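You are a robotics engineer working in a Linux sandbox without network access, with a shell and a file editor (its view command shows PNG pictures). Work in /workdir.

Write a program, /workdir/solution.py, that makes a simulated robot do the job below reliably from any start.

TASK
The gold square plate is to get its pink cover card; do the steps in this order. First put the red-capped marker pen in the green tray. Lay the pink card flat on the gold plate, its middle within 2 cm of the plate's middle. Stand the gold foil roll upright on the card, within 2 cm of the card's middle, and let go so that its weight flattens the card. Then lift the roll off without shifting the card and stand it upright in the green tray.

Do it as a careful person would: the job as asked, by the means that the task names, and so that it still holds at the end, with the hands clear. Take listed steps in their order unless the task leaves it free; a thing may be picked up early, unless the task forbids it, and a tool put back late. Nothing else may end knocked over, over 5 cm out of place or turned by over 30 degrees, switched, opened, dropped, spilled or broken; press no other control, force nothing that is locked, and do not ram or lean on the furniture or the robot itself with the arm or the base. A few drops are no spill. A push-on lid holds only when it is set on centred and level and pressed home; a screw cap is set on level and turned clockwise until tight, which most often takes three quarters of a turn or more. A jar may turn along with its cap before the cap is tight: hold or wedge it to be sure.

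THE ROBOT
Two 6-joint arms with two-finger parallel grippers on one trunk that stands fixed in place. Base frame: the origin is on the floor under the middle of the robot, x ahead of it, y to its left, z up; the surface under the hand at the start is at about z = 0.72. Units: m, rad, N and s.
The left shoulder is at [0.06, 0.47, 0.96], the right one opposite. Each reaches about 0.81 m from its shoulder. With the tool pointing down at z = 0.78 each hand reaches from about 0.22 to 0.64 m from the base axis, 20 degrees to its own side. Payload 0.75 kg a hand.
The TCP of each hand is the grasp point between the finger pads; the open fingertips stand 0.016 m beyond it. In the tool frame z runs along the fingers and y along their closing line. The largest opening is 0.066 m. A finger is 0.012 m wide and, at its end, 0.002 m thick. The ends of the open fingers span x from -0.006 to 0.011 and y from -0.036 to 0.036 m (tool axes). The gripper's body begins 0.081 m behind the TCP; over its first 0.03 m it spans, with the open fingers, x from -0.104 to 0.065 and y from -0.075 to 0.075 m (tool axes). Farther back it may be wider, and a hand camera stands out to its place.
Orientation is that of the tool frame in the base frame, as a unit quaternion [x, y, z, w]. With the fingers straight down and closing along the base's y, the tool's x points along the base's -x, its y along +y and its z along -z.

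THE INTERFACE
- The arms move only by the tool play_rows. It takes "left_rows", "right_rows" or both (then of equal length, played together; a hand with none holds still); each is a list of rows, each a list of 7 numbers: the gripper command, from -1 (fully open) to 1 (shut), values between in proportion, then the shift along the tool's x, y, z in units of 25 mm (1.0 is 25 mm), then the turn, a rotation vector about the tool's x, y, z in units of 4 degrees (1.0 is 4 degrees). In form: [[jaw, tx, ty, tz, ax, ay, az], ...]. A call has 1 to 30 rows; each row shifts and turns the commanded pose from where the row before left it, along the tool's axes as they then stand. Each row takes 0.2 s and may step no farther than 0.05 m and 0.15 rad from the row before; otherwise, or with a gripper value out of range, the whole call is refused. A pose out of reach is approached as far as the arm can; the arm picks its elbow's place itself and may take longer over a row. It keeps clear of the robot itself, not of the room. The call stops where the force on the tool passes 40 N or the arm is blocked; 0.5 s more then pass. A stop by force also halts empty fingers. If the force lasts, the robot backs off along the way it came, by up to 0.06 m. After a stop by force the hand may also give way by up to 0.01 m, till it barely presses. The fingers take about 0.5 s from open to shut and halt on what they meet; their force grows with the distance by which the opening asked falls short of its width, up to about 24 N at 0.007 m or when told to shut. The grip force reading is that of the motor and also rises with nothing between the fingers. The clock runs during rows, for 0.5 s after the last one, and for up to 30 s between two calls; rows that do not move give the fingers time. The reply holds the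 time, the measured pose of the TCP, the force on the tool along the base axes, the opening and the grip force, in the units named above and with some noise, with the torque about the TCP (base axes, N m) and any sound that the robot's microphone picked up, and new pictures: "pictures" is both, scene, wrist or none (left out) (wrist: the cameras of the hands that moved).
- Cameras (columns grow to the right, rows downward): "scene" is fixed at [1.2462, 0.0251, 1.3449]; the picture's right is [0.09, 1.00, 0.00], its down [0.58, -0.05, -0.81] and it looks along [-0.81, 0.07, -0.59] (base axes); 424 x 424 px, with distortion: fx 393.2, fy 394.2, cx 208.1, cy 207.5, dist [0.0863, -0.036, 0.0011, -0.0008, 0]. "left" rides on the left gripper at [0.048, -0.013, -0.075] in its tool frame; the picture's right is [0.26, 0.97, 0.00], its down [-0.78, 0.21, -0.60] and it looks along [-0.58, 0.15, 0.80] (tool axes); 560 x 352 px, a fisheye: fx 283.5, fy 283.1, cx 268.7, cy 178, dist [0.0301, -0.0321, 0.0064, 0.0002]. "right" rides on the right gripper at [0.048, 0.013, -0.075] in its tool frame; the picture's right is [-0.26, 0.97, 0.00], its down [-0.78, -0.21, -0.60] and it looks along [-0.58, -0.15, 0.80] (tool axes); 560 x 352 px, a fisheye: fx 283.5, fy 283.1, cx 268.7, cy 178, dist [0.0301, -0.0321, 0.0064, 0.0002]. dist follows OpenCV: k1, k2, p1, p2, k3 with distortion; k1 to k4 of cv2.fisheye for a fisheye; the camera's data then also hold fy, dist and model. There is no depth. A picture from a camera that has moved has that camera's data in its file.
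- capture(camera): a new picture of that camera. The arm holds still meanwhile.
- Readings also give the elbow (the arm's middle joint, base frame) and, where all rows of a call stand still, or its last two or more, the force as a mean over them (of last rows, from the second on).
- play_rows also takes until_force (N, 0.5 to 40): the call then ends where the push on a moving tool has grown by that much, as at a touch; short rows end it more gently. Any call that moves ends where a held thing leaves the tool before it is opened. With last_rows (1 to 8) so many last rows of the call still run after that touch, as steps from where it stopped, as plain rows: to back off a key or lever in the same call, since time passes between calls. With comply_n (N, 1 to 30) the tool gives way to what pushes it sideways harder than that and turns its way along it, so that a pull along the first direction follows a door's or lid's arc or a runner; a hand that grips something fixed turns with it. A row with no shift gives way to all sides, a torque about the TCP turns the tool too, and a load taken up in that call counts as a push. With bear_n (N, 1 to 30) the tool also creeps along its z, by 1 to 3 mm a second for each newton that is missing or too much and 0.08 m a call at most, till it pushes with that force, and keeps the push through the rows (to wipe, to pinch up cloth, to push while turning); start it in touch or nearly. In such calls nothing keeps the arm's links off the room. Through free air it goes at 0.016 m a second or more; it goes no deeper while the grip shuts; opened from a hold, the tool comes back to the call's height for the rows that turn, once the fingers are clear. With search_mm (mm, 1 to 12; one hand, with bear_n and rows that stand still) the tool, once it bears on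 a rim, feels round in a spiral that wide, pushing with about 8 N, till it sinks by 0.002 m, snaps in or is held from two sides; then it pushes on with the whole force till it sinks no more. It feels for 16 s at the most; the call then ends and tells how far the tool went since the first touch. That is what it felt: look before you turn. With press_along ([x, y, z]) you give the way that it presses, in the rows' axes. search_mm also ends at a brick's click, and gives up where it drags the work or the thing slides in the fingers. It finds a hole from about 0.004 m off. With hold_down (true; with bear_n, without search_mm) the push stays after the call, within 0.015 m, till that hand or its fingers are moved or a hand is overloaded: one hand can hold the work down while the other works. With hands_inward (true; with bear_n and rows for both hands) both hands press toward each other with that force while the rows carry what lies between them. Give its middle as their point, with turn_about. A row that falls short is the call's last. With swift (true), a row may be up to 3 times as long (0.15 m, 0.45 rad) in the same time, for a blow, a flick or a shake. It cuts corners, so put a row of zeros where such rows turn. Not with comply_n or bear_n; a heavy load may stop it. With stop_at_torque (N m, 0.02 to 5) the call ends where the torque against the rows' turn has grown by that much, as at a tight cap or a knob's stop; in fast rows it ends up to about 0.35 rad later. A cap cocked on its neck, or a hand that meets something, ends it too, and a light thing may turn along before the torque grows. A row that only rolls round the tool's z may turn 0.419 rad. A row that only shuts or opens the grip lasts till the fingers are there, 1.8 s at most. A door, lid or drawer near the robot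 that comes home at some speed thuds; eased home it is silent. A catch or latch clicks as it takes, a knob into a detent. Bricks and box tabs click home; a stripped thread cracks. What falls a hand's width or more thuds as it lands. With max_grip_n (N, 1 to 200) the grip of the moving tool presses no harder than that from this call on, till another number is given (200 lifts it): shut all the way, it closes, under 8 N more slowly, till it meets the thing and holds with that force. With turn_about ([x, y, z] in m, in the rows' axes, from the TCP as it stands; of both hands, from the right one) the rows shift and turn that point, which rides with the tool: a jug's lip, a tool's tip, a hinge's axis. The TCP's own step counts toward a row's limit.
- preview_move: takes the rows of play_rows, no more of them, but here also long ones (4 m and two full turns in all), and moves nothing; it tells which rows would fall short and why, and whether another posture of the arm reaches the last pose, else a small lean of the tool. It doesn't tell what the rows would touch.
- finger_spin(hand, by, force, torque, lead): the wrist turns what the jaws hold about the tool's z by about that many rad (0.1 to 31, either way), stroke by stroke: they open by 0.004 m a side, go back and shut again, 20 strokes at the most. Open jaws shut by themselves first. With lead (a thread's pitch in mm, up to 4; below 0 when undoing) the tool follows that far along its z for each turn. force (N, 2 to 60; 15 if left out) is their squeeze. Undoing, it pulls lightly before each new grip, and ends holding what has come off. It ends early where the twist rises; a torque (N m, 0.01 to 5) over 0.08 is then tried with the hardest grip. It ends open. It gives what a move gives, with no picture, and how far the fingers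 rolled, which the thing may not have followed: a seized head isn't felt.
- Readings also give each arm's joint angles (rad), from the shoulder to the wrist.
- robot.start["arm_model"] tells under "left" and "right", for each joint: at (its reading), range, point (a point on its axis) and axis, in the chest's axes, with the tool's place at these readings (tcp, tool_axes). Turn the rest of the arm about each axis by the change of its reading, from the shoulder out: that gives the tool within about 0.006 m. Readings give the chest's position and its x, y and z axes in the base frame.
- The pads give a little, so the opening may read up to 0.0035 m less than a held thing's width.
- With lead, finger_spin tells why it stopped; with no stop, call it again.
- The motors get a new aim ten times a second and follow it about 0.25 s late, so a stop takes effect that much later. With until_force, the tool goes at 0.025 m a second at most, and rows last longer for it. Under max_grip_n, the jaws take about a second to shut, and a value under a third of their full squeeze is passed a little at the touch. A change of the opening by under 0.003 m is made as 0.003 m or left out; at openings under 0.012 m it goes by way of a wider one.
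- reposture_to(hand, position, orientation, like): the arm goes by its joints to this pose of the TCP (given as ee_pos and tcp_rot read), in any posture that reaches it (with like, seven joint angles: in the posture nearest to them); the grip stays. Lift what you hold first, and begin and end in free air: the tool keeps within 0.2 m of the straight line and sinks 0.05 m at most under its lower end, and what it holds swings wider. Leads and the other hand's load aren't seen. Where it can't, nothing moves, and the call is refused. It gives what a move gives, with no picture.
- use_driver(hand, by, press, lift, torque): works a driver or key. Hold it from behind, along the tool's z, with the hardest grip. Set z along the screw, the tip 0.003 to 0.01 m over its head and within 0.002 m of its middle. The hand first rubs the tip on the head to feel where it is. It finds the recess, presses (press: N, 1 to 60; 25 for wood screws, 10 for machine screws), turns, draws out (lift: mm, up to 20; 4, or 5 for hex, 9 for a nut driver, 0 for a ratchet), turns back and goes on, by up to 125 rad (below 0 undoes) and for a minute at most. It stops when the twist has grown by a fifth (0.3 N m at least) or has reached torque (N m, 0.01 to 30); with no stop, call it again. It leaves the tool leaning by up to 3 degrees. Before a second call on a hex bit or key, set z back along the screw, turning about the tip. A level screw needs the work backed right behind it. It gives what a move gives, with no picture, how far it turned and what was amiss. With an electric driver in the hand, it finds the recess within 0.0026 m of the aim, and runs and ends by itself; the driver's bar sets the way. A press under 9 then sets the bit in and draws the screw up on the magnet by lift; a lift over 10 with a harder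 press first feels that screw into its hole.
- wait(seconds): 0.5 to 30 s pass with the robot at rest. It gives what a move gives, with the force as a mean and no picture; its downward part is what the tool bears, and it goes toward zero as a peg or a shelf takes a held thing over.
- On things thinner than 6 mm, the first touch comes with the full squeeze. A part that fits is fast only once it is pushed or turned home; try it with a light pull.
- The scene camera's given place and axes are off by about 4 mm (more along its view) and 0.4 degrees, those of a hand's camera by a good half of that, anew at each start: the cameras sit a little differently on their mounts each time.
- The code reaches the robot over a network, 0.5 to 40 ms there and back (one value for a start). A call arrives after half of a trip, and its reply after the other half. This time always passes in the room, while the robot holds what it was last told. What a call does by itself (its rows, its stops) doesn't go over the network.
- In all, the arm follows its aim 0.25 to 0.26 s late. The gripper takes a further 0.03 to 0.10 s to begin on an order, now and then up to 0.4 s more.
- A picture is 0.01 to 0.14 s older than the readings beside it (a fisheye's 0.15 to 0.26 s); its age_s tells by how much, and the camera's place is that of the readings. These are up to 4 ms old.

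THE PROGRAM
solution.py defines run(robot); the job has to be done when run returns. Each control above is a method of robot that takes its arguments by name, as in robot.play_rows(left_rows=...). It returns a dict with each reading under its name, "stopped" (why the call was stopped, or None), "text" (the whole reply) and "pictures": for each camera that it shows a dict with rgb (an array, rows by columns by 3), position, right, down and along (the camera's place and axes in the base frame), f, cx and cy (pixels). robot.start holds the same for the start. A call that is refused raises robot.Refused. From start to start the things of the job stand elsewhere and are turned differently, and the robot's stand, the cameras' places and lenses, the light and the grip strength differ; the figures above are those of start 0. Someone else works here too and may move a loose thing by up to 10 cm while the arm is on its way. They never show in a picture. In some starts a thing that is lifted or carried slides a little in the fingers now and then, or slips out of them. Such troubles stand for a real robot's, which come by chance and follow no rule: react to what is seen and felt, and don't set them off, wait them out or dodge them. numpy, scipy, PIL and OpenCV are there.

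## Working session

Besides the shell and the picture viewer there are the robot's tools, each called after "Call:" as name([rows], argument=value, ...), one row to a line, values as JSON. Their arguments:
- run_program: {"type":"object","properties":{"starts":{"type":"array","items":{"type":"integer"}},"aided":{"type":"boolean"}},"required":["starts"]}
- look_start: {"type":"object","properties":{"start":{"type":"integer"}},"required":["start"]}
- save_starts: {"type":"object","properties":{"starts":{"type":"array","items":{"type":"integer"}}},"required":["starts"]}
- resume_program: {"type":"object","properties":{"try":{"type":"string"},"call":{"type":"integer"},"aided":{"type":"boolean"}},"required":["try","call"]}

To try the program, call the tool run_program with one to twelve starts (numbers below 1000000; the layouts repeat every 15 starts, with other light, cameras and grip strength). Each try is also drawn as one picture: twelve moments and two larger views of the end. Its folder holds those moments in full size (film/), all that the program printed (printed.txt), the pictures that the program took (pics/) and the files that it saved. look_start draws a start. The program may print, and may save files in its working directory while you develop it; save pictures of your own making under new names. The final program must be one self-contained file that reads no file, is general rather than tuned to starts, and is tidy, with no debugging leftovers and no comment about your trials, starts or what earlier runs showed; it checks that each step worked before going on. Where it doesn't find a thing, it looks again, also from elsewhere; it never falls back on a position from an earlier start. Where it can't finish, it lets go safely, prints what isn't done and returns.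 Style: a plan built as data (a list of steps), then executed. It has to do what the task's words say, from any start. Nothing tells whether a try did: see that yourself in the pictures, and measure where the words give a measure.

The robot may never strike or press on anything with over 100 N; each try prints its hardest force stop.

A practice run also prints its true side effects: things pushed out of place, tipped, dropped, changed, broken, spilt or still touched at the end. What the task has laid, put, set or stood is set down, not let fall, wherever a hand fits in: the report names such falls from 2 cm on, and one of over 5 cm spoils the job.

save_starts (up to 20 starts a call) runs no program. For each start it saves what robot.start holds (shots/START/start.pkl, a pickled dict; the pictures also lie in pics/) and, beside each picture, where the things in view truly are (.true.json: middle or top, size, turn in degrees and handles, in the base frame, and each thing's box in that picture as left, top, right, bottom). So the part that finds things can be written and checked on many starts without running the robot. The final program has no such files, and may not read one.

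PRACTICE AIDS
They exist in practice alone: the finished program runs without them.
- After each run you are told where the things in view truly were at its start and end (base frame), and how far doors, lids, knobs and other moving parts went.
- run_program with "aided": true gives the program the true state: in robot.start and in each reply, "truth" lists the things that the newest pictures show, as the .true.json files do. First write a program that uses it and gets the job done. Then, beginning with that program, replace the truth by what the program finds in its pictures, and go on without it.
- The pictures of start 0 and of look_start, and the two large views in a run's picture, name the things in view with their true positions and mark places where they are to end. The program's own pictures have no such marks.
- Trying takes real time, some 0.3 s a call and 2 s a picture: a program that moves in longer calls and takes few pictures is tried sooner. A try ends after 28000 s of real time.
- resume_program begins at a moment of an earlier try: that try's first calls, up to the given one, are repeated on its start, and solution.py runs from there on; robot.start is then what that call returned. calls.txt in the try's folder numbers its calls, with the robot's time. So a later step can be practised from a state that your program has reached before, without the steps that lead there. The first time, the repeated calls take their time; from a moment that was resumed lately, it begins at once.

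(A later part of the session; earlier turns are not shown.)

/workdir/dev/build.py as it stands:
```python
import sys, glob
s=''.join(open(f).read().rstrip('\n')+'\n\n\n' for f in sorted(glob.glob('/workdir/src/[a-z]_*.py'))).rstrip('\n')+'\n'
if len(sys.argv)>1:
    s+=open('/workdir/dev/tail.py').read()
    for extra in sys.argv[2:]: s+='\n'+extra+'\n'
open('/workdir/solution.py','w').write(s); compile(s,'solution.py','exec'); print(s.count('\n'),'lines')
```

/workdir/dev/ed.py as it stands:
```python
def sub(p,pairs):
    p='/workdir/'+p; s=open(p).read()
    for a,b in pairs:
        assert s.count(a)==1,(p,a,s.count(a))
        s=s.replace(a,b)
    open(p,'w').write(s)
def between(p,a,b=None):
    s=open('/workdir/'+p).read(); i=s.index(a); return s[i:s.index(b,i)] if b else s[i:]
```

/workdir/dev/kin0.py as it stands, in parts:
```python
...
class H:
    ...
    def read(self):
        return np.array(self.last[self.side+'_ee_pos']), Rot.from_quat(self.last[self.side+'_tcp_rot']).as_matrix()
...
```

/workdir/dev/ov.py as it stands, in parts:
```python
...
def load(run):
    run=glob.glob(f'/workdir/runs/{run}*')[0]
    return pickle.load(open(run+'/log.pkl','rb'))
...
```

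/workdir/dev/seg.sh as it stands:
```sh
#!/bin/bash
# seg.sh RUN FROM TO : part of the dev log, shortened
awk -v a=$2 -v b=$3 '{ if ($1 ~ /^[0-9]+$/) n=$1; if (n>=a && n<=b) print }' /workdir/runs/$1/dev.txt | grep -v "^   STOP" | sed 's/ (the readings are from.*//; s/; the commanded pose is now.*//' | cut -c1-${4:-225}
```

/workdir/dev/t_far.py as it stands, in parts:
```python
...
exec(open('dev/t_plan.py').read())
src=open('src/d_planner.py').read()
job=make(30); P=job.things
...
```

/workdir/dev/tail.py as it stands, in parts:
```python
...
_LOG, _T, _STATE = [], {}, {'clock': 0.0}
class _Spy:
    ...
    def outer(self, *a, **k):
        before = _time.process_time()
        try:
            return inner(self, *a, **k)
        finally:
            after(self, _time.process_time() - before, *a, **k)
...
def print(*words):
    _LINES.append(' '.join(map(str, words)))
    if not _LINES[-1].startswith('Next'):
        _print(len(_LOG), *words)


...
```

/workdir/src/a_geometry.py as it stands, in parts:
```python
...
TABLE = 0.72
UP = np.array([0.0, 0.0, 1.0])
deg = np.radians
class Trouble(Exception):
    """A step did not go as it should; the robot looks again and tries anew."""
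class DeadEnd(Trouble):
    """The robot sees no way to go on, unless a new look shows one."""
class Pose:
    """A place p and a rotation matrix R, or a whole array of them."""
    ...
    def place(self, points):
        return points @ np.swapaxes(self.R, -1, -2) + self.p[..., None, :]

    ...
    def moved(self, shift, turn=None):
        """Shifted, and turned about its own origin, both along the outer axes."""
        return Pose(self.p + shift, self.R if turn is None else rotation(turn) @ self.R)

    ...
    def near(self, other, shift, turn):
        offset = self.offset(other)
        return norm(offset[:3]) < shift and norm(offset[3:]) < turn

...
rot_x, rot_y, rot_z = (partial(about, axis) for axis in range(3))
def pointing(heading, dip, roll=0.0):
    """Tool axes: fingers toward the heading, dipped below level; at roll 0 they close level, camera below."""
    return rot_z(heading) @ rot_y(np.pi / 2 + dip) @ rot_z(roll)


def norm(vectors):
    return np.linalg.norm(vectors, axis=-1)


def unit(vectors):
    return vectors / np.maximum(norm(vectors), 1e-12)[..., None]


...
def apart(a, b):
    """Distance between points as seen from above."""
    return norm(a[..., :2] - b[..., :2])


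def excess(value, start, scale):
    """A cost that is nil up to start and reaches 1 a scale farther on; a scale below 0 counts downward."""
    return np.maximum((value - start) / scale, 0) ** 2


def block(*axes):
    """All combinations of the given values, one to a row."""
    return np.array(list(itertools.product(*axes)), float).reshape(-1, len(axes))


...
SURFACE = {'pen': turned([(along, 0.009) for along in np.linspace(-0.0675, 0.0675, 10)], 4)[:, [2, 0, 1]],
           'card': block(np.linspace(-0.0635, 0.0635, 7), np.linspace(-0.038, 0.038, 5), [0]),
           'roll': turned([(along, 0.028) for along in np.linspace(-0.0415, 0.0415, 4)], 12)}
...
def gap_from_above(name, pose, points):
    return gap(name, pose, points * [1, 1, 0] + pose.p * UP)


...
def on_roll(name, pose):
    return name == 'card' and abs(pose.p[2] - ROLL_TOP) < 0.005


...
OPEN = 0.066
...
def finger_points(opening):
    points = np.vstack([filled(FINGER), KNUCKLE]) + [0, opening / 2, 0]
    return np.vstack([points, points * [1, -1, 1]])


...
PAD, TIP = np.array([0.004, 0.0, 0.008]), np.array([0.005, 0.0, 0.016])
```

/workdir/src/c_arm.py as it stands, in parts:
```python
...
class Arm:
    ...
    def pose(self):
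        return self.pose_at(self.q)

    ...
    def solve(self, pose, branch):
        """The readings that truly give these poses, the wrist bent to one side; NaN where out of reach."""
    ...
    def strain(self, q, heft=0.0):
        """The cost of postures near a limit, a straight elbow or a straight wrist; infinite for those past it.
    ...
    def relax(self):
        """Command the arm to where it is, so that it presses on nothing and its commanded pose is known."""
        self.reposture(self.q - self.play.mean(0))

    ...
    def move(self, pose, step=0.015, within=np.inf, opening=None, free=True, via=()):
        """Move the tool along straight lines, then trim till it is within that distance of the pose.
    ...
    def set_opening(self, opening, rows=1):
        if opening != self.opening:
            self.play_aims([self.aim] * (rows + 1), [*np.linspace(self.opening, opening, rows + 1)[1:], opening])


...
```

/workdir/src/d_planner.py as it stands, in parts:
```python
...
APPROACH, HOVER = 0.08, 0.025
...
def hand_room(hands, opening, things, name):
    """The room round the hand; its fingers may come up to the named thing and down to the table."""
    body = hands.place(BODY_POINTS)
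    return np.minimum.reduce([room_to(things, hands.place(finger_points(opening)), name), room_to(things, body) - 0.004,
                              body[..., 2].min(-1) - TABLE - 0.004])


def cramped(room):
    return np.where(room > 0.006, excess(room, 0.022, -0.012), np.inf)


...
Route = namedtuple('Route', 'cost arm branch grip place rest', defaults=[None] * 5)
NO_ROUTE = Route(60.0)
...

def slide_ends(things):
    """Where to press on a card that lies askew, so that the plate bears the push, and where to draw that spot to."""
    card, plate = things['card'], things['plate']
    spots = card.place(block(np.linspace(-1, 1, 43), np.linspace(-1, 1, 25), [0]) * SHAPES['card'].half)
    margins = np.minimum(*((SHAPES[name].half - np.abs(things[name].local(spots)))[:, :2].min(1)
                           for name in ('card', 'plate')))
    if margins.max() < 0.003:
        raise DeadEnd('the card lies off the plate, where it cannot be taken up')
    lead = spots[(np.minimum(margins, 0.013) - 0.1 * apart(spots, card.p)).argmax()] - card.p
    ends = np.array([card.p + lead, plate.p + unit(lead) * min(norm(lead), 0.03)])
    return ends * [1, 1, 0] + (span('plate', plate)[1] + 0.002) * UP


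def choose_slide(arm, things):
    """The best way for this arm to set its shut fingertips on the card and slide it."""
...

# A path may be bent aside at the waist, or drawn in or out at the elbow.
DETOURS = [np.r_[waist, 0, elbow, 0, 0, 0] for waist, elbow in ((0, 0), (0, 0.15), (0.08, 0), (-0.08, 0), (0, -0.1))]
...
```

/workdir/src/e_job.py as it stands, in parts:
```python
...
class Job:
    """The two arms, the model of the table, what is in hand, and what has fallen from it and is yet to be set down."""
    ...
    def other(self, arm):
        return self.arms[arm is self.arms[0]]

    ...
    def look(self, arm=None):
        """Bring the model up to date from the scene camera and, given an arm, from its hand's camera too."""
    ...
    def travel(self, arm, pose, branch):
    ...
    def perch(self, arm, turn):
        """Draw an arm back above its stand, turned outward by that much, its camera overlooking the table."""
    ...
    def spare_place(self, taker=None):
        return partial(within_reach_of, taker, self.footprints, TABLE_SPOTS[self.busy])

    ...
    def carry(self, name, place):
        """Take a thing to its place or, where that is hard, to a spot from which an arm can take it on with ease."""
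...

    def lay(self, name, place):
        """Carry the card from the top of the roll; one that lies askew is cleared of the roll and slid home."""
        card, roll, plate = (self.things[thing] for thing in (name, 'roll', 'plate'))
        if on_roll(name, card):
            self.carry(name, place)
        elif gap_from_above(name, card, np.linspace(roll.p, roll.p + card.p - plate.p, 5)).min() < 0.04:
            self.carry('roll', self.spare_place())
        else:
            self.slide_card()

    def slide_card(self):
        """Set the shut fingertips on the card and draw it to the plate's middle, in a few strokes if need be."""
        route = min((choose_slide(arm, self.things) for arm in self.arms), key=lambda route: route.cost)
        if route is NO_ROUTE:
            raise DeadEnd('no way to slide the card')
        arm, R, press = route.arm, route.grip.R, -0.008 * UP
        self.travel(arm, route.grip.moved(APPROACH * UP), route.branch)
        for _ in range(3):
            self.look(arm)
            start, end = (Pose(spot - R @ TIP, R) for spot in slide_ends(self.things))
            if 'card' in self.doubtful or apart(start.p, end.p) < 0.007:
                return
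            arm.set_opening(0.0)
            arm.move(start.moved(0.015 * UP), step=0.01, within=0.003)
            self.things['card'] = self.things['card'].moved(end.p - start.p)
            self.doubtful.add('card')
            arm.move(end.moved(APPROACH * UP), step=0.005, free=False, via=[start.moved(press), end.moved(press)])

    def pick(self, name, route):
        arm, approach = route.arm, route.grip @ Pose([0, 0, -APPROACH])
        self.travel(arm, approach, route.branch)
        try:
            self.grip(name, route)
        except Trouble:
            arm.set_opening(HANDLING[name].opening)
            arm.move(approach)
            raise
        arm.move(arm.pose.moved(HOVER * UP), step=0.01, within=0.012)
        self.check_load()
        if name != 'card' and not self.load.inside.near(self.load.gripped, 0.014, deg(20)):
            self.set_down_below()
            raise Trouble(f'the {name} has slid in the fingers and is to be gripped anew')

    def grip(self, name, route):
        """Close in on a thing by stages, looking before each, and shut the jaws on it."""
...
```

```bash
cd /workdir && dev/seg.sh 033_start209 80 175 250
```

```text
   80 125.8 move left to [284. 783. 827.] err [ 1.1 -0.7  1.6] [ 0.4 -0.4 -0.3] w 66.0/0.1 play [ 0. -1. 35. 14.]
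   82 125.8 look 0.5s tray[6,6,1] card[9,1,0] roll[9,5,0] pen[7,4,0] plate[8,4,1] | left off [2.9 6.3 0. ] [ 2.6  0.2 -6.6] loc [-0.2 -0.2  2.8]
   83 128.3 move left to [290. 769. 784.] err [-0.4  0.1  0.8] [ 0.1  0.1 -0.5] w 66.0/0.1 play [ 0. -1. 35. 14.]
   85 128.3 look 0.5s tray[6,6,1] card[8,1,0] roll[9,5,1] pen[6,4,0] plate[8,3,1] | left off [ 3.3  5.9 -1. ] [ 2.5 -0.1 -6.7] loc [-0.1 -0.3  1.8]
   86 130.4 jaw 0 -> 54.5/29.1
   87 131.9 move left to [290. 769. 809.] err [1.2 3.3 4.8] [0.9 0.  0.1] w 54.5/28.6 play [ 5. -1. 44. 12.]
   89 131.9 look 1.0s tray[6,7,1] card[8,3,0] roll![10,4,-1] pen[7,4,0] plate[7,3,1] | left off [ 3.   5.4 -1.2] [ 2.5  0.1 -6.5] loc [-0.2 -0.8  1.4] | slid [-0.2  0.1 -0.4] [-0.2  0.1  0.1] tilt 1
   91 138.0 move left to [353. 629. 828.] err [-0.6 -0.1 -1.1] [ 0.2 -0.4 -0. ] w 54.5/28.9 play [-0.  2. 36. 17.]
   93 140.5 move left to [353. 630. 858.] err [ 0.1 -0.2  1. ] [-0.3 -0.1 -0.2] w 66.0/0.0 play [-0.  2. 36. 17.]
   94 141.8 jaw 0 -> 0.0/22.5
   94 141.8 travel 0.1s left to [353. 538. 820.] dip 70 err [ 0.9 92.1 40.5] [-35.2   7.5  15.5] q [-0.83, 0.61, 1.7, 0.59, 1.69, -2.61] w 0.0
HARNESS dropped the roll at tilt -37
   95 142.9 jaw 12 -> 12.0/0.0
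   98 153.8 travel 0.1s left to [ 310.  470. 1000.] dip 90 err [-0.1  1.3  4. ] [ 0.1 -0.6 -0.3] q [-0.01, -0.36, 2.13, 0.04, 1.38, 0.08] w 12.0
  100 155.1 look 1.0s tray[6,6,1] card[4,-1,-5] roll[9,1,0] pen[6,5,0] plate[7,6,1]
  101 155.1 look 0.3s tray[6,6,1] card[4,-1,-5] roll[9,1,0] pen[6,5,0] plate[7,6,1]
Next: lay the card on the plate
  102 159.7 travel 0.0s left to [394. 521. 825.] dip 75 err [-0.3  2.4 -1.6] [ 0.1  0.1 -0.4] q [-0.15, 0.37, 1.95, 0.0, 1.11, -0.04] w 65.8
  104 159.7 look 0.6s tray[6,3,1] card[9,5,-5] roll[8,3,0] pen[5,5,0] plate[8,3,1] | left off [ 8.9  4.7 -1.7] [ 1.5 -1.  -6.4] loc [ 0.1 -1.3 -0.9]
  105 161.7 jaw 0 -> 0.0/22.8
  106 164.0 move left to [402. 529. 760.] err [-0.6 -0.9 -1.4] [-0.   0.3  0.1] w 0.0/22.7 play [ 3. -5. 30. 11.]
  108 174.9 move left to [346. 556. 825.] err [-0.  -0.1 -1.7] [-0.1 -0.1  0.5] w 0.0/22.3 play [ 3. -5. 30. 11.]
  110 174.9 look 0.5s tray[6,7,1] card[7,8,4] roll[10,4,0] pen[6,5,0] plate[9,3,1] | left off [ 9.4  5.3 -1.6] [ 2.3 -1.1 -6.6] loc [ 0.8 -1.7 -0.9]
  110 174.9 jaw 0 -> 0.0/22.3
  111 178.0 move left to [349. 555. 760.] err [-0.2  1.3 -0.4] [0.1 0.  0.1] w 0.0/23.0 play [ 4. -5. 31. 11.]
  113 188.7 move left to [295. 581. 825.] err [-0.5 -0.4 -0.8] [0.1 0.1 0.3] w 0.0/22.4 play [ 4. -5. 31. 11.]
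  115 188.7 look 0.3s tray[6,7,1] card[7,8,3] roll[9,3,0] pen[6,5,0] plate[9,3,1] | left off [ 9.4  6.5 -1.8] [ 1.8 -0.9 -6.7] loc [ 1.2 -1.5 -1.3]
  115 188.7 jaw 0 -> 0.0/22.4
  116 191.6 move left to [300. 580. 760.] err [ 1.3 -0.3  1.1] [-0.1 -0.3 -0.2] w 0.0/23.0 play [ 2. -6. 30. 10.]
  118 194.7 move left to [249. 606. 825.] err [ 53.8 -25.2 -78.6] [ 0.3 -0.4  0.2] w 0.0/0.0 play [ 2. -6. 30. 10.]
the left arm stopped: stopped in row 10 (left hand): the force on the tool passed its limit at 41 N
  119 198.3 travel 0.0s left to [ 310.  470. 1000.] dip 90 err [-2.5 -0.3  1.2] [ 0.1 -0.3  0.4] q [-0.02, -0.37, 2.14, 0.06, 1.39, 0.07] w 0.0
  121 199.6 look 0.2s tray[6,6,1] card[4,0,-6] roll[9,2,0] pen[6,5,0] plate[9,3,1]
  122 199.6 look 0.2s tray[6,6,1] card[3,0,-6] roll[9,2,0] pen[6,5,0] plate[9,3,1]
Next: lay the card on the plate
  123 204.7 travel 0.0s left to [287. 580. 822.] dip 60 err [ 0.3 -1.1 -1.8] [-0.1  0.1 -0.3] q [-0.77, 0.25, 2.27, 0.48, 1.08, 0.58] w 66.0
  125 204.7 look 0.5s tray[6,6,1] card[7,3,-6] roll[9,1,0] pen[6,5,0] plate[8,3,1] | left off [ 0.4  4.9 -5.5] [ 3.  -1.4 -6.3] loc [-0.4 -0.8 -1.2]
  126 206.6 jaw 0 -> 0.0/23.0
  127 209.1 move left to [288. 587. 757.] err [ 0.3  0.6 -1.1] [0.1 0.1 0.2] w 0.0/22.7 play [-0. -4. 21. 14.]
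  129 212.0 move left to [238. 617. 822.] err [ 51.5 -29.  -77.6] [-0.3 -0.4  0.2] w 0.3/0.3 play [-0. -4. 21. 14.]
the left arm stopped: stopped in row 8 (left hand): the force on the tool passed its limit at 44 N
  130 216.3 travel 0.0s left to [ 310.  470. 1000.] dip 90 err [0.1 2.5 0.3] [ 0.4 -0.   0.2] q [-0.03, -0.35, 2.13, 0.05, 1.39, 0.06] w 0.0
  132 217.7 look 0.2s tray[6,6,1] card[3,1,-5] roll[8,2,0] pen[6,5,0] plate[9,3,1]
  133 217.7 look 0.2s tray[6,6,1] card[3,1,-5] roll[9,2,0] pen[6,5,0] plate[9,3,1]
Next: lay the card on the plate
  135 227.7 travel 0.0s left to [286. 573. 827.] dip 60 err [ 0.   0.3 -0.2] [ 0.1  0.  -0.2] q [-0.76, 0.21, 2.29, 0.49, 1.09, -2.54] w 65.8
  137 227.7 look 0.6s tray[5,6,1] card[9,3,-5] roll[7,3,0] pen[6,4,0] plate[9,4,1] | left off [ 0.5  3.  -6.5] [ 2.1 -1.9 -6.1] loc [-0.3 -2.3 -2.1]
  138 229.7 jaw 0 -> 0.0/22.5
  139 232.4 move left to [290. 581. 762.] err [ 1.3  2.2 -0.4] [ 0.  -0.4  0.4] w 0.0/22.8 play [ 2. -6. 22. 10.]
  141 243.1 move left to [239. 610. 827.] err [-0.6 -0.6 -2.3] [0.  0.5 0.2] w 0.0/23.2 play [ 2. -6. 22. 10.]
  143 243.1 look 0.4s tray[7,6,1] card[5,11,3] roll[9,2,0] pen[7,5,0] plate[8,2,1] | left off [ 0.3  4.3 -3.4] [ 1.6 -1.2 -6.1] loc [-0.1 -1.5  0.4]
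  143 243.1 jaw 0 -> 0.0/23.2
  144 246.1 move left to [239. 610. 762.] err [-0.7  0.  -0.2] [0.  0.3 0.1] w 0.0/23.0 play [ 2. -6. 22.  9.]
  146 256.6 move left to [188. 635. 827.] err [-0.1 -0.2 -2. ] [-0.2  0.1  0.1] w 0.0/23.1 play [ 2. -6. 22.  9.]
  148 256.6 look 0.4s tray[6,6,1] card[5,11,3] roll[10,3,0] pen[7,5,0] plate[9,2,1] | left off [ 0.4  4.6 -2.6] [ 1.2 -0.9 -6.3] loc [ 0.6 -1.2  0.8]
  148 256.6 jaw 0 -> 0.0/23.1
  149 259.6 move left to [191. 632. 762.] err [-0.2 -0.   0.6] [-0.3 -0.1  0.1] w 0.0/22.2 play [ 2. -6. 22.  9.]
  151 262.5 move left to [139. 657. 827.] err [ 52.4 -25.1 -76.9] [-0.3 -0.3  0. ] w 0.3/0.9 play [ 2. -6. 22.  9.]
the left arm stopped: stopped in row 9 (left hand): the force on the tool passed its limit at 49 N
  153 273.0 travel 0.1s left to [ 310.  470. 1000.] dip 90 err [-0.5 -0.4 -0.8] [-0.   0.3 -0.2] q [-0.0, -0.35, 2.14, 0.04, 1.38, 0.08] w 0.0
  155 274.5 look 0.2s tray[6,6,1] card[4,0,-6] roll[7,1,0] pen[6,5,0] plate[11,2,1]
  156 274.5 look 0.2s tray[6,6,1] card[4,0,-6] roll[7,1,0] pen[6,5,0] plate[11,2,1]
Next: lay the card on the plate
  158 282.3 travel 0.0s left to [185. 630. 820.] dip 50 err [ 2.2 11.7 16.6] [ 5.3 -1.   0.1] q [-1.38, 0.15, 2.4, 0.55, 1.12, 0.43] w 66.0
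the left arm stopped: out of reach
  159 288.2 travel 0.0s left to [ 310.  470. 1000.] dip 90 err [-1.4  0.5 -0.5] [ 0.1 -0.   0.1] q [-0.0, -0.36, 2.14, 0.04, 1.38, 0.08] w 66.0
  160 288.2 look 0.2s tray[6,6,1] card[4,0,-6] roll[7,1,0] pen[6,5,0] plate[10,3,1]
Next: lay the card on the plate
  161 292.0 travel 0.0s left to [202. 627. 820.] dip 50 err [ 0.3 -0.4 -0. ] [ 0.  -0.1 -0.1] q [-0.84, 0.36, 2.17, 0.02, 1.32, 0.05] w 66.0
  163 292.0 look 0.5s tray[6,6,1] card[7,2,-6] roll[7,1,0] pen[6,4,0] plate[8,2,1] | left off [ 2.6  7.3 -6.7] [ 0.6 -0.9 -6.2] loc [ 0.2 -1.3 -3.7]
  164 293.9 jaw 0 -> 0.0/21.9
  166 297.0 move left to [202. 634. 755.] err [-1.1 -0.5 -2.2] [-0.2  0.2  0.1] w 0.0/22.9 play [ 7. -6. 28.  9.]
  168 307.7 move left to [152. 664. 820.] err [-0.3  0.2 -1.6] [-0.1  0.1  0.4] w 0.0/22.9 play [ 7. -6. 28.  9.]
  170 307.7 look 0.4s tray[6,6,1] card[8,8,3] roll[8,1,0] pen[6,4,0] plate[10,3,1] | left off [ 4.1  8.3 -3.2] [ 0.3 -1.2 -6. ] loc [ 1.9 -0.7 -0.9]
  170 307.7 jaw 0 -> 0.0/22.9
  171 310.7 move left to [159. 662. 755.] err [-0.5  1.5  1.1] [-0.1 -0.3  0.2] w 0.0/22.7 play [ 5. -7. 27.  7.]
  173 313.6 move left to [108. 690. 820.] err [ 51.  -27.2 -74.5] [-0.2  0.5  0.3] w 0.0/0.1 play [ 5. -7. 27.  7.]
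the left arm stopped: stopped in row 9 (left hand): the force on the tool passed its limit at 43 N
  174 318.0 travel 0.0s left to [ 310.  470. 1000.] dip 90 err [-6.2 -1.7 -1.9] [-0.   0.7  0.3] q [-0.01, -0.37, 2.15, 0.05, 1.4, 0.08] w 0.0
```

```bash
cd /workdir && dev/seg.sh 033_start203 150 247 250; cat dev/ov.py
```

```text
  150 217.7 look 0.5s tray[-6,0,1] card[-8,2,0] roll[-7,3,0] plate[-9,2,1] pen[-8,0,0] | left off [-11.7  12.2  -4.3] [0.1 4.9 0.9] loc [-0.1 -1.5  3.1]
  151 219.7 jaw 0 -> 54.3/31.6
  152 221.2 move left to [455. 170. 821.] err [ 0.1 -0.8  7.4] [-0.9 -0.4 -0. ] w 54.3/32.1 play [13.  4. 56. 21.]
  154 221.2 look 1.3s tray[-6,0,1] card[-11,0,0] roll![-7,2,1] plate[-9,2,1] pen[-9,-1,0] | left off [-11.4  12.6  -4.4] [0.3 4.8 0.7] loc [ 0.  -0.8  3.1] | slid [ 0.9  0.4 -0.5] [-0.   2.3  0.2] tilt 1
  155 226.8 move left to [497. -52. 856.] err [ 0.  0. -8.] [-12.8 -37.    1.6] w 54.3/32.1 play [13. -0. 56. 11.]
  156 230.0 move left to [497. -52. 856.] err [0.  0.7 1.8] [ 0.2  0.  -0.6] w 54.3/32.0 play [ 4.  5. 51. 23.]
  158 232.4 move left to [498. -52. 894.] err [ 1.  -1.9  5. ] [-0.7 -0.1 -0.5] w 66.1/0.1 play [ 2.  1. 48. 21.]
  159 233.7 jaw 0 -> 0.0/24.6
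  159 233.7 travel 0.1s left to [491. -55. 814.] dip 34 err [ 7.9  1.  83.2] [-17.6 -37.6   3.2] q [1.07, 1.09, 1.14, -2.35, 1.03, 2.61] w 0.0
HARNESS dropped the roll at tilt -39
  160 234.8 jaw 12 -> 12.0/0.1
  164 249.7 travel 0.1s left to [ 310.  470. 1000.] dip 90 err [-1.5  0.4  3.9] [ 0.3 -0.9 -0. ] q [0.05, -0.33, 2.11, -0.07, 1.35, 0.1] w 12.0
  166 251.0 look 0.7s tray[-6,0,1] card[-10,2,0] roll![26,-3,14] plate[-9,2,1] pen[-8,0,1]
  167 251.0 look 0.7s tray[-6,0,1] card[-10,2,0] roll![26,-3,14] plate[-9,2,1] pen[-9,0,1]
  168 254.9 travel 0.0s left to [ 265.  327. 1000.] dip 90 err [2.3 3.1 1.3] [ 0.3 -0.3 -0.3] q [0.62, -0.3, 2.1, -0.08, 1.35, 0.06] w 66.1
  170 254.9 look 0.5s tray[-7,1,1] card[-8,1,0] roll[19,-4,14] plate[-9,2,1] pen[-8,0,1] | left off [-12.   -0.2   0. ] [-3.5  1.7 -2. ] loc [-0.1  0.5 -0.6]
  171 257.9 travel 0.0s left to [ 310.  470. 1000.] dip 90 err [-0.6 -0.4  1.8] [ 0.2 -0.9  0.4] q [0.05, -0.32, 2.1, -0.07, 1.36, 0.11] w 66.1
Next: stand the roll in the tray
  172 263.6 travel 0.0s right to [490. -79. 864.] dip 70 err [ 0.5 -1.5  1.4] [-0.3  0.1 -0.5] q [0.74, 0.68, 1.23, -0.02, 0.87, 0.07] w 65.5
  174 263.6 look 1.1s tray[-6,-1,1] card[-9,2,0] roll[-9,-1,1] plate[-9,1,1] pen[-7,0,1] | right off [-7.7 -2.4  0.9] [-0.7  0.4  0.3] loc [-0.4  0.   2.1]
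  175 265.7 move right to [490. -79. 864.] err [-0.6 -0.3  0.1] [-0.3 -0.   0.4] w 65.5/0.1 play [-11.  -2.  19.  13.]
the roll is no longer where it was
  176 271.0 travel 0.0s right to [ 310. -470. 1000.] dip 90 err [-0.2 -0.9  0.9] [ 0.3 -0.3  0. ] q [-0.0, -0.32, 2.11, 0.01, 1.34, 0.0] w 65.5
  177 271.0 look 0.4s tray[-6,0,1] card[-10,2,0] roll[-9,-1,1] plate[-9,1,1] pen[-9,0,1]
Next: stand the roll in the tray
  180 285.5 travel 0.1s right to [ 452. -103.  826.] dip 57 err [ 2.1  1.3 -5.7] [-0.3  0.  -0.1] q [0.66, 0.58, 1.69, -2.51, -0.44, 0.18] w 65.5
  182 285.5 look 0.6s tray[-7,-1,1] card[-10,2,0] roll[-7,-1,1] plate[-9,1,1] pen[-8,0,1] | right off [-2.1 -0.7  2.6] [-0.2 -1.   0.2] loc [ 0.  -0.3  1.6]
  184 285.5 look 0.8s tray[-7,-1,1] card[-10,2,0] roll[-7,-1,1] plate[-9,1,1] pen[-7,0,1] | right off [-2.  -0.3  1.7] [-0.2 -1.   0.2] loc [0.1 0.1 0.8]
  188 290.7 move right to [461. -85. 797.] err [-2.1  0.1 -4.3] [-0.3  0.5  0.4] w 65.5/0.1 play [14. -3. 46.  8.]
  190 290.7 look 0.5s tray[-8,0,1] card[-10,3,0] roll[-6,0,1] plate[-8,1,1] pen[-7,0,1] | right off [-1.6 -1.4  1.9] [-0.4 -1.1  0.2] loc [ 0.6 -1.   1. ]
  192 293.8 move right to [473. -63. 759.] err [ 0.7  1.6 -0.1] [ 0.2 -0.2  0.3] w 65.5/0.1 play [14. -3. 46.  8.]
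  194 293.8 look 0.5s tray[-8,-1,1] card[-10,2,0] roll[-7,-1,1] plate[-8,1,1] pen[-7,-1,1] | right off [-1.  -1.9  2.9] [-0.3 -1.1  0.1] loc [ 1.  -1.2  1.7]
  196 296.0 move right to [473. -64. 759.] err [-1.  -0.2 -1.5] [0.2 0.  0.1] w 65.5/0.0 play [14. -3. 46.  8.]
  197 297.5 jaw 0 -> 53.5/31.6
  198 299.0 move right to [472. -64. 784.] err [1.9 1.  6.7] [ 0.3 -0.7  0.1] w 53.5/32.3 play [23. -1. 63. 13.]
  200 299.0 look 1.2s tray[-8,-1,1] card[-9,3,0] roll![-6,0,1] plate[-8,1,1] pen[-8,-1,1] | right off [-1.3 -0.9  1.5] [-0.3 -1.3  0.3] loc [ 0.8 -0.5  0.3] | slid [ 0.8 -0.7 -0.6] [-0.2  1.4  0.1] tilt 91
the roll cannot be set down there as it is held
the roll cannot be set down there as it is held
the roll cannot be set down there as it is held
the roll cannot be set down there as it is held
  203 320.0 travel 0.1s right to [363.  21. 780.] dip 76 err [0.  4.5 7.7] [1.3 0.3 0.2] q [1.07, 0.9, 1.09, 2.97, -1.0, 0.9] w 53.5
  205 320.0 look 1.3s tray[-7,-1,1] card[-9,2,0] roll![-7,0,0] plate[-8,1,1] pen[-8,0,1] | right off [-4.5  2.1  0.6] [ 0.4 -0.4  0.7] loc [-0.4  0.2  0. ] | slid [ 1.1 -0.6 -0.6] [-0.1  0.7 -0.3] tilt 88
  208 324.4 move right to [362.  21. 767.] err [ 1.8 -0.1  0.1] [ 0.1  0.4 -0.5] w 53.5/31.9 play [15.  4. 62.  8.]
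  209 326.3 move right to [362.  21. 751.] err [0.2 0.5 3.6] [0.2 0.1 0.1] w 53.5/32.4 play [15.  4. 62.  8.]
  211 331.1 move right to [353.  18. 819.] err [-2.1 -0.7 -4.8] [-0.   0.4  0.3] w 65.5/0.0 play [15.  5. 48. 12.]
  213 331.1 look 0.6s tray[-7,-1,1] card[-9,2,0] roll[-7,1,1] plate[-9,2,1] pen[-9,0,1] | right off [-4.   2.5  1.7] [ 0.2 -0.3  0.6] loc [-0.   0.5  1.1]
  218 349.4 travel 0.1s right to [ 310. -470. 1000.] dip 90 err [1.3 3.  7.2] [ 0.8 -2.   1. ] q [-0.0, -0.34, 2.1, 0.02, 1.33, -0.02] w 65.5
  219 349.4 look 0.8s tray[-6,0,1] card[-10,2,0] roll[-7,1,1] plate[-9,2,1] pen[-9,0,1]
Next: stand the roll in the tray
  221 360.4 travel 0.0s right to [319.  10. 820.] dip 50 err [-0.9  0.9  1.2] [-0.2  0.4  0.2] q [1.27, 0.67, 1.57, -0.94, 0.71, 1.69] w 65.5
  223 360.4 look 0.5s tray[-8,-1,1] card[-8,3,0] roll[-6,1,1] plate[-9,2,1] pen[-8,0,1] | right off [-4.2 -3.   2.2] [-1.2 -0.4 -0.2] loc [-0.2  0.4  1.7]
  225 360.4 look 0.5s tray[-8,-1,1] card[-8,3,0] roll[-6,1,1] plate[-9,1,1] pen[-8,-1,1] | right off [-4.6 -1.8  2.4] [-0.9 -0.3 -0.1] loc [-0.4  1.3  1.7]
  226 363.1 move right to [341.  16. 793.] err [1.9 0.6 0.8] [-0.1  0.   0.5] w 65.5/0.1 play [ 9.  0. 37.  5.]
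  228 363.1 look 0.5s tray[-8,-1,1] card[-8,4,0] roll[-6,2,1] plate[-9,2,1] pen[-7,0,1] | right off [-5.  -3.3  2.3] [-1.  -0.2 -0.1] loc [-0.8 -0.   1.6]
  229 365.5 move right to [369.  24. 758.] err [-1.5 -0.5  1. ] [-0.6 -0.2  0.4] w 65.5/0.1 play [ 9.  0. 37.  5.]
  231 365.5 look 0.6s tray[-7,-1,1] card[-9,2,0] roll[-6,2,1] plate[-10,1,1] pen[-8,0,1] | right off [-5.1 -2.1  1.4] [-1.1 -0.2 -0.2] loc [-0.9  1.   0.8]
  232 367.6 jaw 0 -> 53.5/32.4
  233 369.2 move right to [368.  26. 783.] err [1.2 0.7 1.8] [-0.2 -0.  -0.1] w 53.5/31.6 play [21. -3. 64.  7.]
  235 369.2 look 0.9s tray[-9,-1,1] card[-8,3,0] roll![-7,1,0] plate[-10,1,1] pen[-8,-1,1] | right off [-5.  -2.7  0.4] [-0.9 -0.  -0.2] loc [-0.6  0.5 -0. ] | slid [ 0.4 -0.1 -0.4] [-0.2  1.  -0. ] tilt 90
  237 379.1 travel 0.0s right to [487. -91. 800.] dip 41 err [0.8 0.5 2.1] [-0.5 -0.6  0.4] q [0.46, 0.99, 1.06, 0.91, 1.21, 1.23] w 53.5
  239 379.1 look 1.2s tray[-6,0,1] card[-10,2,0] roll![-9,-2,-1] plate[-10,1,1] pen[-10,-1,1] | right off [-8.2 -1.7  1.2] [0.1 0.1 0.9] loc [-0.1 -0.5  0.2] | slid [ 0.5 -0.5 -1.2] [-0.7  0.3 -0.5] tilt 1
  240 381.7 move right to [491. -89. 786.] err [-0.9 -0.2 -0.4] [-0.5  0.5 -0.4] w 53.5/32.2 play [17. -4. 62.  5.]
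  241 383.6 move right to [491. -89. 770.] err [ 2.1 -0.2  3.1] [ 0.4 -0.4  0.2] w 53.5/32.2 play [17. -4. 62.  5.]
  243 388.9 move right to [ 508. -125.  826.] err [ -4.1  -1.  -11.2] [-1.2  1.3  0.2] w 65.5/0.0 play [14. -1. 49.  3.]
  245 388.9 look 0.4s tray[-7,-1,1] card[-10,2,0] roll[-7,-3,0] plate[-10,1,1] pen[-9,0,1] | right off [-7.6 -1.   0.1] [0.1 0.1 0.9] loc [ 0.4  0.1 -0.8]
  246 395.5 travel 0.0s right to [ 310. -470. 1000.] dip 90 err [-1.8  0.1  6.5] [-0.2 -1.1  0.6] q [0.0, -0.34, 2.1, 0.0, 1.35, 0.0] w 65.5
  247 395.5 look 0.2s tray[-6,0,1] card[-10,2,0] roll[-11,-2,1] plate[-10,1,1] pen[-9,0,1]
The job is done.
"""ov.py RUN idx... : model outlines over the pictures of the looks that ended at these calls. L=1 shows labels."""
import sys, pickle, glob, os, types
exec(''.join(open(f).read() for f in sorted(glob.glob('/workdir/src/[a-z]_*.py'))))
from PIL import Image
np.set_printoptions(linewidth=200, suppress=True, precision=1)
PAL=np.array([[0,0,0],[255,100,200],[255,200,0],[0,200,0],[255,0,0],[255,255,255]],np.uint8)
def load(run):
    run=glob.glob(f'/workdir/runs/{run}*')[0]
    return pickle.load(open(run+'/log.pkl','rb'))
def rebuild(D,i):
    """views, things, arms at look i"""
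    L=D['log']; m=L[i-1]['model']; rb=types.SimpleNamespace(start=D['start'])
    arms=[Arm(rb,'left'),Arm(rb,'right')]
    for a in arms:
        d=m['arms'][a.side]; a.q,a.error,a.width,a.mount,a.doubt=d['q'],d['error'],d['width'],Pose(*d['mount']),d['doubt']; a.checked_at=a.pose
    things={n:Pose(*p) for n,p in m['things'].items()}
    cam=L[i-1]['kw']['camera']; j=i if cam=='scene' else i-1
    pic=L[j-1]['reply']['pictures']['scene']
    views=[(View(pic,picture_pose(pic),[b for a in arms for b in a.bodies()]),pic)]; arm=None
    if cam!='scene':
        arm=arms[cam=='right']; pic=L[i-1]['reply']['pictures'][cam]
        views.append((View(pic,arm.pose@arm.mount,arm.bodies()[:4]+arms[cam=='left'].bodies(),arm.mount),pic))
    return views,things,arms,arm
def draw(v,pic,things,labels=False,k=1):
    im=(255*(pic['rgb']/255)**0.7).astype(np.uint8)
    if labels: im=np.where(v.labels[...,None]>0,PAL[v.labels],im//2)
    im=cv2.resize(im,None,fx=k,fy=k,interpolation=cv2.INTER_CUBIC if not labels else cv2.INTER_NEAREST)
    for c in cv2.findContours(v.hidden.astype(np.uint8),cv2.RETR_LIST,cv2.CHAIN_APPROX_NONE)[0]: cv2.polylines(im,[(c*k+(k-1)/2).astype(np.int32)],True,(0,0,255),1)
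    cam=v.seen_from(things)
    for n in things:
        if n not in SHAPES: continue
        for c,b in SHAPES[n].parts:
            cs=silhouette(cam.local(things[n].place(b))); e=np.linspace(cs,np.roll(cs,-1,0),8,endpoint=False,axis=1).reshape(-1,3)
            if (unit(e)[:,2]>0.3).any(): cv2.polylines(im,[np.round((v.lens.pixels(e)*k+(k-1)/2)*8).astype(np.int32)],True,(0,255,255),1,cv2.LINE_AA,3)
    return im
def tile(views,things,tag,labels=False):
    t=np.zeros((352,560+352,3),np.uint8); v,pic=views[0]
    im=draw(v,pic,things,labels,2); uv=v.lens.pixels(v.camera.local(np.array([p.p for n,p in things.items() if n in SHAPES])))*2
    c=(uv.min(0)+uv.max(0))/2; h=int(min(424,max(176,np.ptp(uv,axis=0).max()/2+90))); c=np.clip(c,h,848-h).astype(int)
    t[:,560:]=cv2.resize(im[c[1]-h:c[1]+h,c[0]-h:c[0]+h],(352,352),interpolation=cv2.INTER_AREA)
    if len(views)>1: t[:,:560]=draw(*views[1],things,labels)
    cv2.putText(t,tag,(5,20),0,0.7,(255,255,0),2); return t
def sheet(tiles,out='/workdir/pics/ov.png',per=2):
    while len(tiles)%per: tiles.append(tiles[0]*0)
    Image.fromarray(np.vstack([np.hstack(tiles[i:i+per]) for i in range(0,len(tiles),per)])).save(out)
if __name__=='__main__':
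    D=load(sys.argv[1]); tiles=[]
    for i in map(int,sys.argv[2:]):
        views,things,arms,arm=rebuild(D,i)
        print(i,' | '.join(' '.join(f'{n}:{a:.2f}/{b:.2f}' for n in things for a,b in [v.evidence(n,things)] if a>0) for v,_ in views))
        tiles.append(tile(views,things,str(i),bool(os.environ.get('L'))))
    sheet(tiles,per=2 if len(tiles)>1 else 1)
```

```bash
cd /workdir && cat dev/seed.py; cat dev/ed.py; sed -n 95,108p runs/033_start209/calls.txt | cut -c1-200; cp -r src dev/src_033
python3 - <<'E'
import pickle, numpy as np
D=pickle.load(open('/workdir/runs/033_start209/log.pkl','rb'))
L=D['log']
for i in (100,103,109,114):
    for t in L[i-1]['reply'].get('truth') or []:
        if t['name'] in('lot card','blanking plate'): print(i,t)
for i in (106,107,108,111,112,113):
    r=L[i-1]['reply']; print(i,r['left_ft_force'],r['left_ee_pos'])
E
```

```text
"""seed.py RUN call reached: code that gives a resumed program the model of that moment."""
import sys, pickle, glob, numpy as np
D=pickle.load(open(glob.glob(f'/workdir/runs/{sys.argv[1]}*')[0]+'/log.pkl','rb')); L=D['log']
ms=[l['model'] for l in L[:int(sys.argv[2])] if 'model' in l]
full=[m for m in ms if len(m['things'])==5]
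f=lambda m:'{'+', '.join(f"'{n}': Pose({np.round(p,4).tolist()}, {np.round(R,5).tolist()})" for n,(p,R) in m['things'].items())+'}'
print(f'''_REACHED = {sys.argv[3]}
_init = Job.__init__
def _seeded(self, robot):
    _init(self, robot)
    self.things = {f(full[-1])}
    self.things = {{n: set_on(support(n, p.p, self.things), n, levelled(n, p)) for n, p in self.things.items()}}
    self.doubtful = {{'roll'}}
    self.footprints = np.vstack([p.place(BODY[n]) for n, p in {f(full[0])}.items() if n != 'card'])
Job.__init__ = _seeded''')
def sub(p,pairs):
    p='/workdir/'+p; s=open(p).read()
    for a,b in pairs:
        assert s.count(a)==1,(p,a,s.count(a))
        s=s.replace(a,b)
    open(p,'w').write(s)
def between(p,a,b=None):
    s=open('/workdir/'+p).read(); i=s.index(a); return s[i:s.index(b,i)] if b else s[i:]
95 142.9 s play_rows
96 143.7 s reposture_to
97 150.2 s play_rows
98 153.8 s play_rows
99 155.1 s play_rows
100 155.1 s capture
101 156.2 s capture
102 159.7 s play_rows
103 159.7 s capture
104 159.8 s capture
105 161.7 s play_rows
106 164.0 s play_rows
107 170.6 s play_rows
108 174.9 s play_rows
100 {'name': 'lot card', 'centre': [0.427, 0.485, 0.726], 'size': [0.127, 0.076, 0.002], 'yaw': -70.0, 'tilt': 5, 'foot_top_z': [0.719, 0.734]}
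100 {'name': 'blanking plate', 'centre': [0.351, 0.533, 0.724], 'size': [0.086, 0.086, 0.009], 'yaw': 67.0, 'tilt': 0, 'foot_top_z': [0.72, 0.729]}
103 {'name': 'lot card', 'centre': [0.427, 0.485, 0.726], 'size': [0.127, 0.076, 0.002], 'yaw': -70.0, 'tilt': 5, 'foot_top_z': [0.719, 0.734]}
103 {'name': 'blanking plate', 'centre': [0.351, 0.533, 0.724], 'size': [0.086, 0.086, 0.009], 'yaw': 67.0, 'tilt': 0, 'foot_top_z': [0.72, 0.729]}
109 {'name': 'lot card', 'centre': [0.374, 0.511, 0.726], 'size': [0.127, 0.076, 0.002], 'yaw': -68.0, 'tilt': 5, 'foot_top_z': [0.719, 0.734]}
109 {'name': 'blanking plate', 'centre': [0.3, 0.558, 0.724], 'size': [0.086, 0.086, 0.009], 'yaw': 66.0, 'tilt': 0, 'foot_top_z': [0.72, 0.729]}
114 {'name': 'lot card', 'centre': [0.324, 0.536, 0.727], 'size': [0.127, 0.076, 0.002], 'yaw': -66.0, 'tilt': 5, 'foot_top_z': [0.719, 0.734]}
114 {'name': 'blanking plate', 'centre': [0.253, 0.583, 0.724], 'size': [0.086, 0.086, 0.009], 'yaw': 66.0, 'tilt': 0, 'foot_top_z': [0.72, 0.729]}
106 [-10.7, -2.5, 5.6] [0.392, 0.5244, 0.761]
107 [10.4, 2.3, -10.3] [0.336, 0.5511, 0.7501]
108 [-2.5, -2.1, -9.3] [0.3368, 0.5509, 0.8253]
111 [-10.5, -4.1, 6.0] [0.3395, 0.5519, 0.7623]
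112 [8.4, 3.4, -10.7] [0.2861, 0.5747, 0.7541]
113 [-3.4, -1.9, -10.2] [0.2856, 0.574, 0.8259]
```

```bash
cd /workdir && python3 dev/ov.py 033_start209 104 110 && cat > dev/exp_bear.txt <<'E'
def _slide(self):
    route = min((choose_slide(arm, self.things) for arm in self.arms), key=lambda route: route.cost)
    arm, R = route.arm, route.grip.R
    self.travel(arm, route.grip.moved(APPROACH * UP), route.branch)
    for force in _FORCES:
        self.look(arm)
        print('card', _T['lot card']['centre'], _T['lot card']['tilt'], 'plate', _T['blanking plate']['centre'])
        start, end = (Pose(spot - R @ TIP, R) for spot in slide_ends(self.things))
        arm.set_opening(0.0)
        arm.move(start.moved(0.008 * UP), step=0.01, within=0.003)
        shift = unit(end.p - start.p) * 0.02
        down = (-UP @ arm.pose.R)
        for rows in ([[1, 0, 0, 0, 0, 0, 0]] * 6, [[1, *(shift @ arm.pose.R / 8 / 0.025), 0, 0, 0]] * 8):
            r = self.robot.play_rows(**{arm.side + '_rows': [[float(v) for v in row] for row in rows]}, bear_n=force, press_along=down.tolist())
            arm.read(r)
            print(force, (arm.pose.p - start.p) * 1000, r[arm.side + '_ft_force'], r['text'].split('\n')[0][:200])
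        r = self.robot.play_rows(**{arm.side + '_rows': [[1, *map(float, -down * 0.4), 0, 0, 0]] * 7})
        arm.read(r)
        arm.relax()
    self.look(arm)
    print('card', _T['lot card']['centre'], _T['lot card']['tilt'], 'plate', _T['blanking plate']['centre'])
    raise RuntimeError('end')
Job.slide_card = _slide
E
python3 dev/build.py dev "$(python3 dev/seed.py 033_start209 101 1)" "_FORCES=[1,2,4]" "$(cat dev/exp_bear.txt)"
```

```text
104 tray:1.00/0.93 card:0.91/0.87 roll:1.00/0.96 pen:1.00/0.72 plate:0.94/0.25 | tray:0.30/1.00 card:0.61/0.93 roll:0.68/0.98 pen:0.41/0.63 plate:0.74/0.91
110 tray:1.00/0.93 card:1.00/0.91 roll:1.00/0.99 pen:1.00/0.73 plate:0.45/0.89 | tray:0.02/0.98 card:0.33/0.83 roll:0.45/0.99 plate:0.61/1.00
1774 lines
```

View /workdir/pics/ov.png

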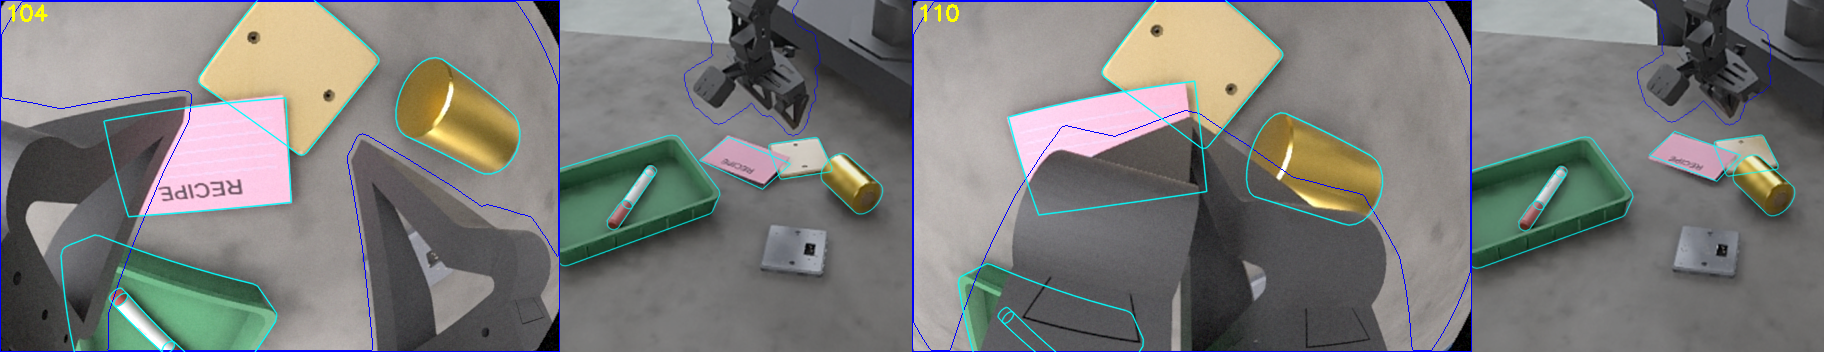

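Call:
resume_program(try="033_start209", call=101, aided=true)

```text
start 209: the program ran to its end; ended at 190 s after 29 calls; force stops 0; side effects: foil roll tipped; foil roll was dropped, not set down; foil roll was let fall 4 cm into its place; picture: runs/034_start209/film.png
truly, at the start (base frame, m): marker pen middle [0.24, 0.511, 0.729], turned 132.0 degrees; tray middle [0.639, 0.467, 0.737], turned -7.0 degrees; lot card middle [0.28, 0.765, 0.804], turned -31.0 degrees; blanking plate middle [0.351, 0.536, 0.724], turned 67.0 degrees; foil roll middle [0.28, 0.765, 0.761], turned -31.0 degrees
truly, at the end (base frame, m): marker pen middle [0.622, 0.467, 0.733], turned 38.0 degrees; tray middle [0.637, 0.466, 0.737], turned -8.0 degrees; lot card middle [0.391, 0.501, 0.726], turned -67.0 degrees; blanking plate middle [0.316, 0.546, 0.724], turned 67.0 degrees; foil roll middle [0.346, 0.655, 0.748], turned -4.0 degrees; dusty plate middle [0.486, 0.698, 0.724], turned -135.0 degrees
5 card [0.427, 0.485, 0.726] 5 plate [0.351, 0.533, 0.724]
8 1 [ 0.  -2.2  6.1] [-11.9, -3.1, 5.7] clock: 166.8
9 1 [-11.1   3.7   0.6] [16.4, 1.6, 1.6] clock: 168.9
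13 card [0.419, 0.489, 0.726] 5 plate [0.344, 0.535, 0.724]
15 2 [ 0.7 -0.9  1.9] [-13.5, -0.2, 8.0] clock: 176.1
16 2 [-6.3  2.4  0.8] [17.0, -1.3, 10.9] clock: 178.3
20 card [0.405, 0.494, 0.726] 5 plate [0.33, 0.539, 0.724]
22 4 [-0.1 -0.   1.3] [-10.1, -0.9, 11.7] clock: 185.2
23 4 [-5.2  3.9  1.6] [17.2, -0.5, 9.7] clock: 187.3
27 card [0.391, 0.501, 0.726] 5 plate [0.316, 0.546, 0.724]
27 Traceback (most recent call last):
  File "solution.py", line 1733, in run
    _run(_Spy(robot))
    ~~~~^^^^^^^^^^^^^
  File "solution.py", line 1623, in run
    step.action(job, step.thing, step.place)
    ~~~~~~~~~~~^^^^^^^^^^^^^^^^^^^^^^^^^^^^^
  File "solution.py", line 1441, in lay
    self.slide_card()
    ~~~~~~~~~~~~~~~^^
  File "solution.py", line 1773, in _slide
    raise RuntimeError('end')
RuntimeError: end
```

```bash
cd /workdir && python3 - <<'E'
exec(open('dev/ed.py').read())
sub('src/d_planner.py',[(between('src/d_planner.py','def slide_ends','# A path may be bent'),'''def nudge_ends(things):
    """Where fingertips on the table set out behind a card that lies askew, and where they stop, short of the plate."""
    card, plate = things['card'], things['plate']
    if gap_from_above('plate', plate, card.place(SURFACE['card'])).min() > 0:
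        raise DeadEnd('the card lies off the plate, where it cannot be taken up')
    miss, steps = (plate.p - card.p) * [1, 1, 0], np.arange(-0.12, 0.05, 0.001)
    aheads = rot_z(deg(range(-45, 46, 15))) @ unit(miss)
    lines = [*card.p[:2], TABLE + 0.001] + steps[:, None] * aheads[:, None]
    start, touch, blocked = (np.where(gap_from_above(name, things[name], lines) < room, steps, np.inf).min(1)
                             for name, room in (('card', 0.02), ('card', 0.005), ('plate', 0.007)))
    ways = np.clip(np.minimum(aheads @ miss, blocked - touch), 0, 0.03)
    best = norm(miss - ways[:, None] * aheads).argmin()
    return [*card.p[:2], TABLE + 0.001] + np.outer([start[best], touch[best] + ways[best]], aheads[best])


def fingertips_on(spot, R):
    """The hand, turned so, with its shut fingertips standing on a spot."""
    hands = Pose(spot - R @ TIP, R)
    return hands.moved((spot[2] - hands.place(finger_points(0.0))[..., 2].min(-1))[..., None] * UP)


def choose_nudge(arm, things):
    """The best way for this arm to nudge the card with its shut fingertips."""
    heading, dip, spin = block(deg(range(0, 360, 15)), deg([90, 75, 60, 50, 40]), (0, np.pi)).T
    R, others = pointing(heading, dip, spin), {name: pose for name, pose in things.items() if name != 'card'}
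    ways = [fingertips_on(spot + lift * UP, R) for spot in nudge_ends(things) for lift in (0, APPROACH)]
    postures = np.array([arm.solve(way, 1) for way in ways])
    costs = (arm.strain(postures).max(0) + 1e3 * (np.ptp(postures, axis=0).max(1) > 1) + excess(dip, deg(80), -deg(25))
             + cramped(np.min([hand_room(way, 0.0, others, 'plate') for way in ways], 0)))
    best = costs.argmin()
    return Route(costs[best], arm, 1, ways[0][best]) if costs[best] < NO_ROUTE.cost else NO_ROUTE


''')])
sub('src/e_job.py',[(between('src/e_job.py','    def lay(self','    def pick(self'),'''    def lay(self, name, place):
        """Carry the card from the top of the roll; one that lies askew is cleared of the roll and nudged home."""
        card, roll, plate = (self.things[thing] for thing in (name, 'roll', 'plate'))
        if on_roll(name, card):
            self.carry(name, place)
        elif gap_from_above(name, card, np.linspace(roll.p, roll.p + card.p - plate.p, 5)).min() < 0.04:
            self.carry('roll', self.spare_place())
        else:
            for _ in range(5):
                if apart(self.things[name].p, self.things['plate'].p) > 0.009:
                    self.nudge_card()

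    def nudge_card(self):
        """Push the card by its edge a short way toward the plate's middle, which leaves the plate where it is."""
        route = min((choose_nudge(arm, self.things) for arm in self.arms), key=lambda route: route.cost)
        if route is NO_ROUTE:
            raise DeadEnd('no way to nudge the card')
        arm, before = route.arm, apart(self.things['card'].p, self.things['plate'].p)
        self.perch(self.other(arm), 0)
        self.travel(arm, route.grip.moved(APPROACH * UP), route.branch)
        self.look(arm)
        start, end = (fingertips_on(spot, route.grip.R) for spot in nudge_ends(self.things))
        if self.doubtful & {'card', 'plate'} or not start.near(route.grip, 0.04, deg(1)):
            raise Trouble('the card is no longer where it was')
        arm.move(start.moved(0.015 * UP), step=0.01, within=0.003, opening=0.0)
        self.doubtful.add('card')
        arm.move(end.moved(APPROACH * UP), step=0.005, free=False, via=[start, end, end.moved((start.p - end.p) / 4)])
        arm.set_opening(OPEN)
        self.look(arm)
        if 'card' not in self.doubtful and apart(self.things['card'].p, self.things['plate'].p) > before - 0.002:
            raise DeadEnd('the card gets no nearer to the middle of the plate')

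''')])
E
python3 dev/build.py dev "$(python3 dev/seed.py 033_start209 101 1)"
```

```text
1760 lines
```

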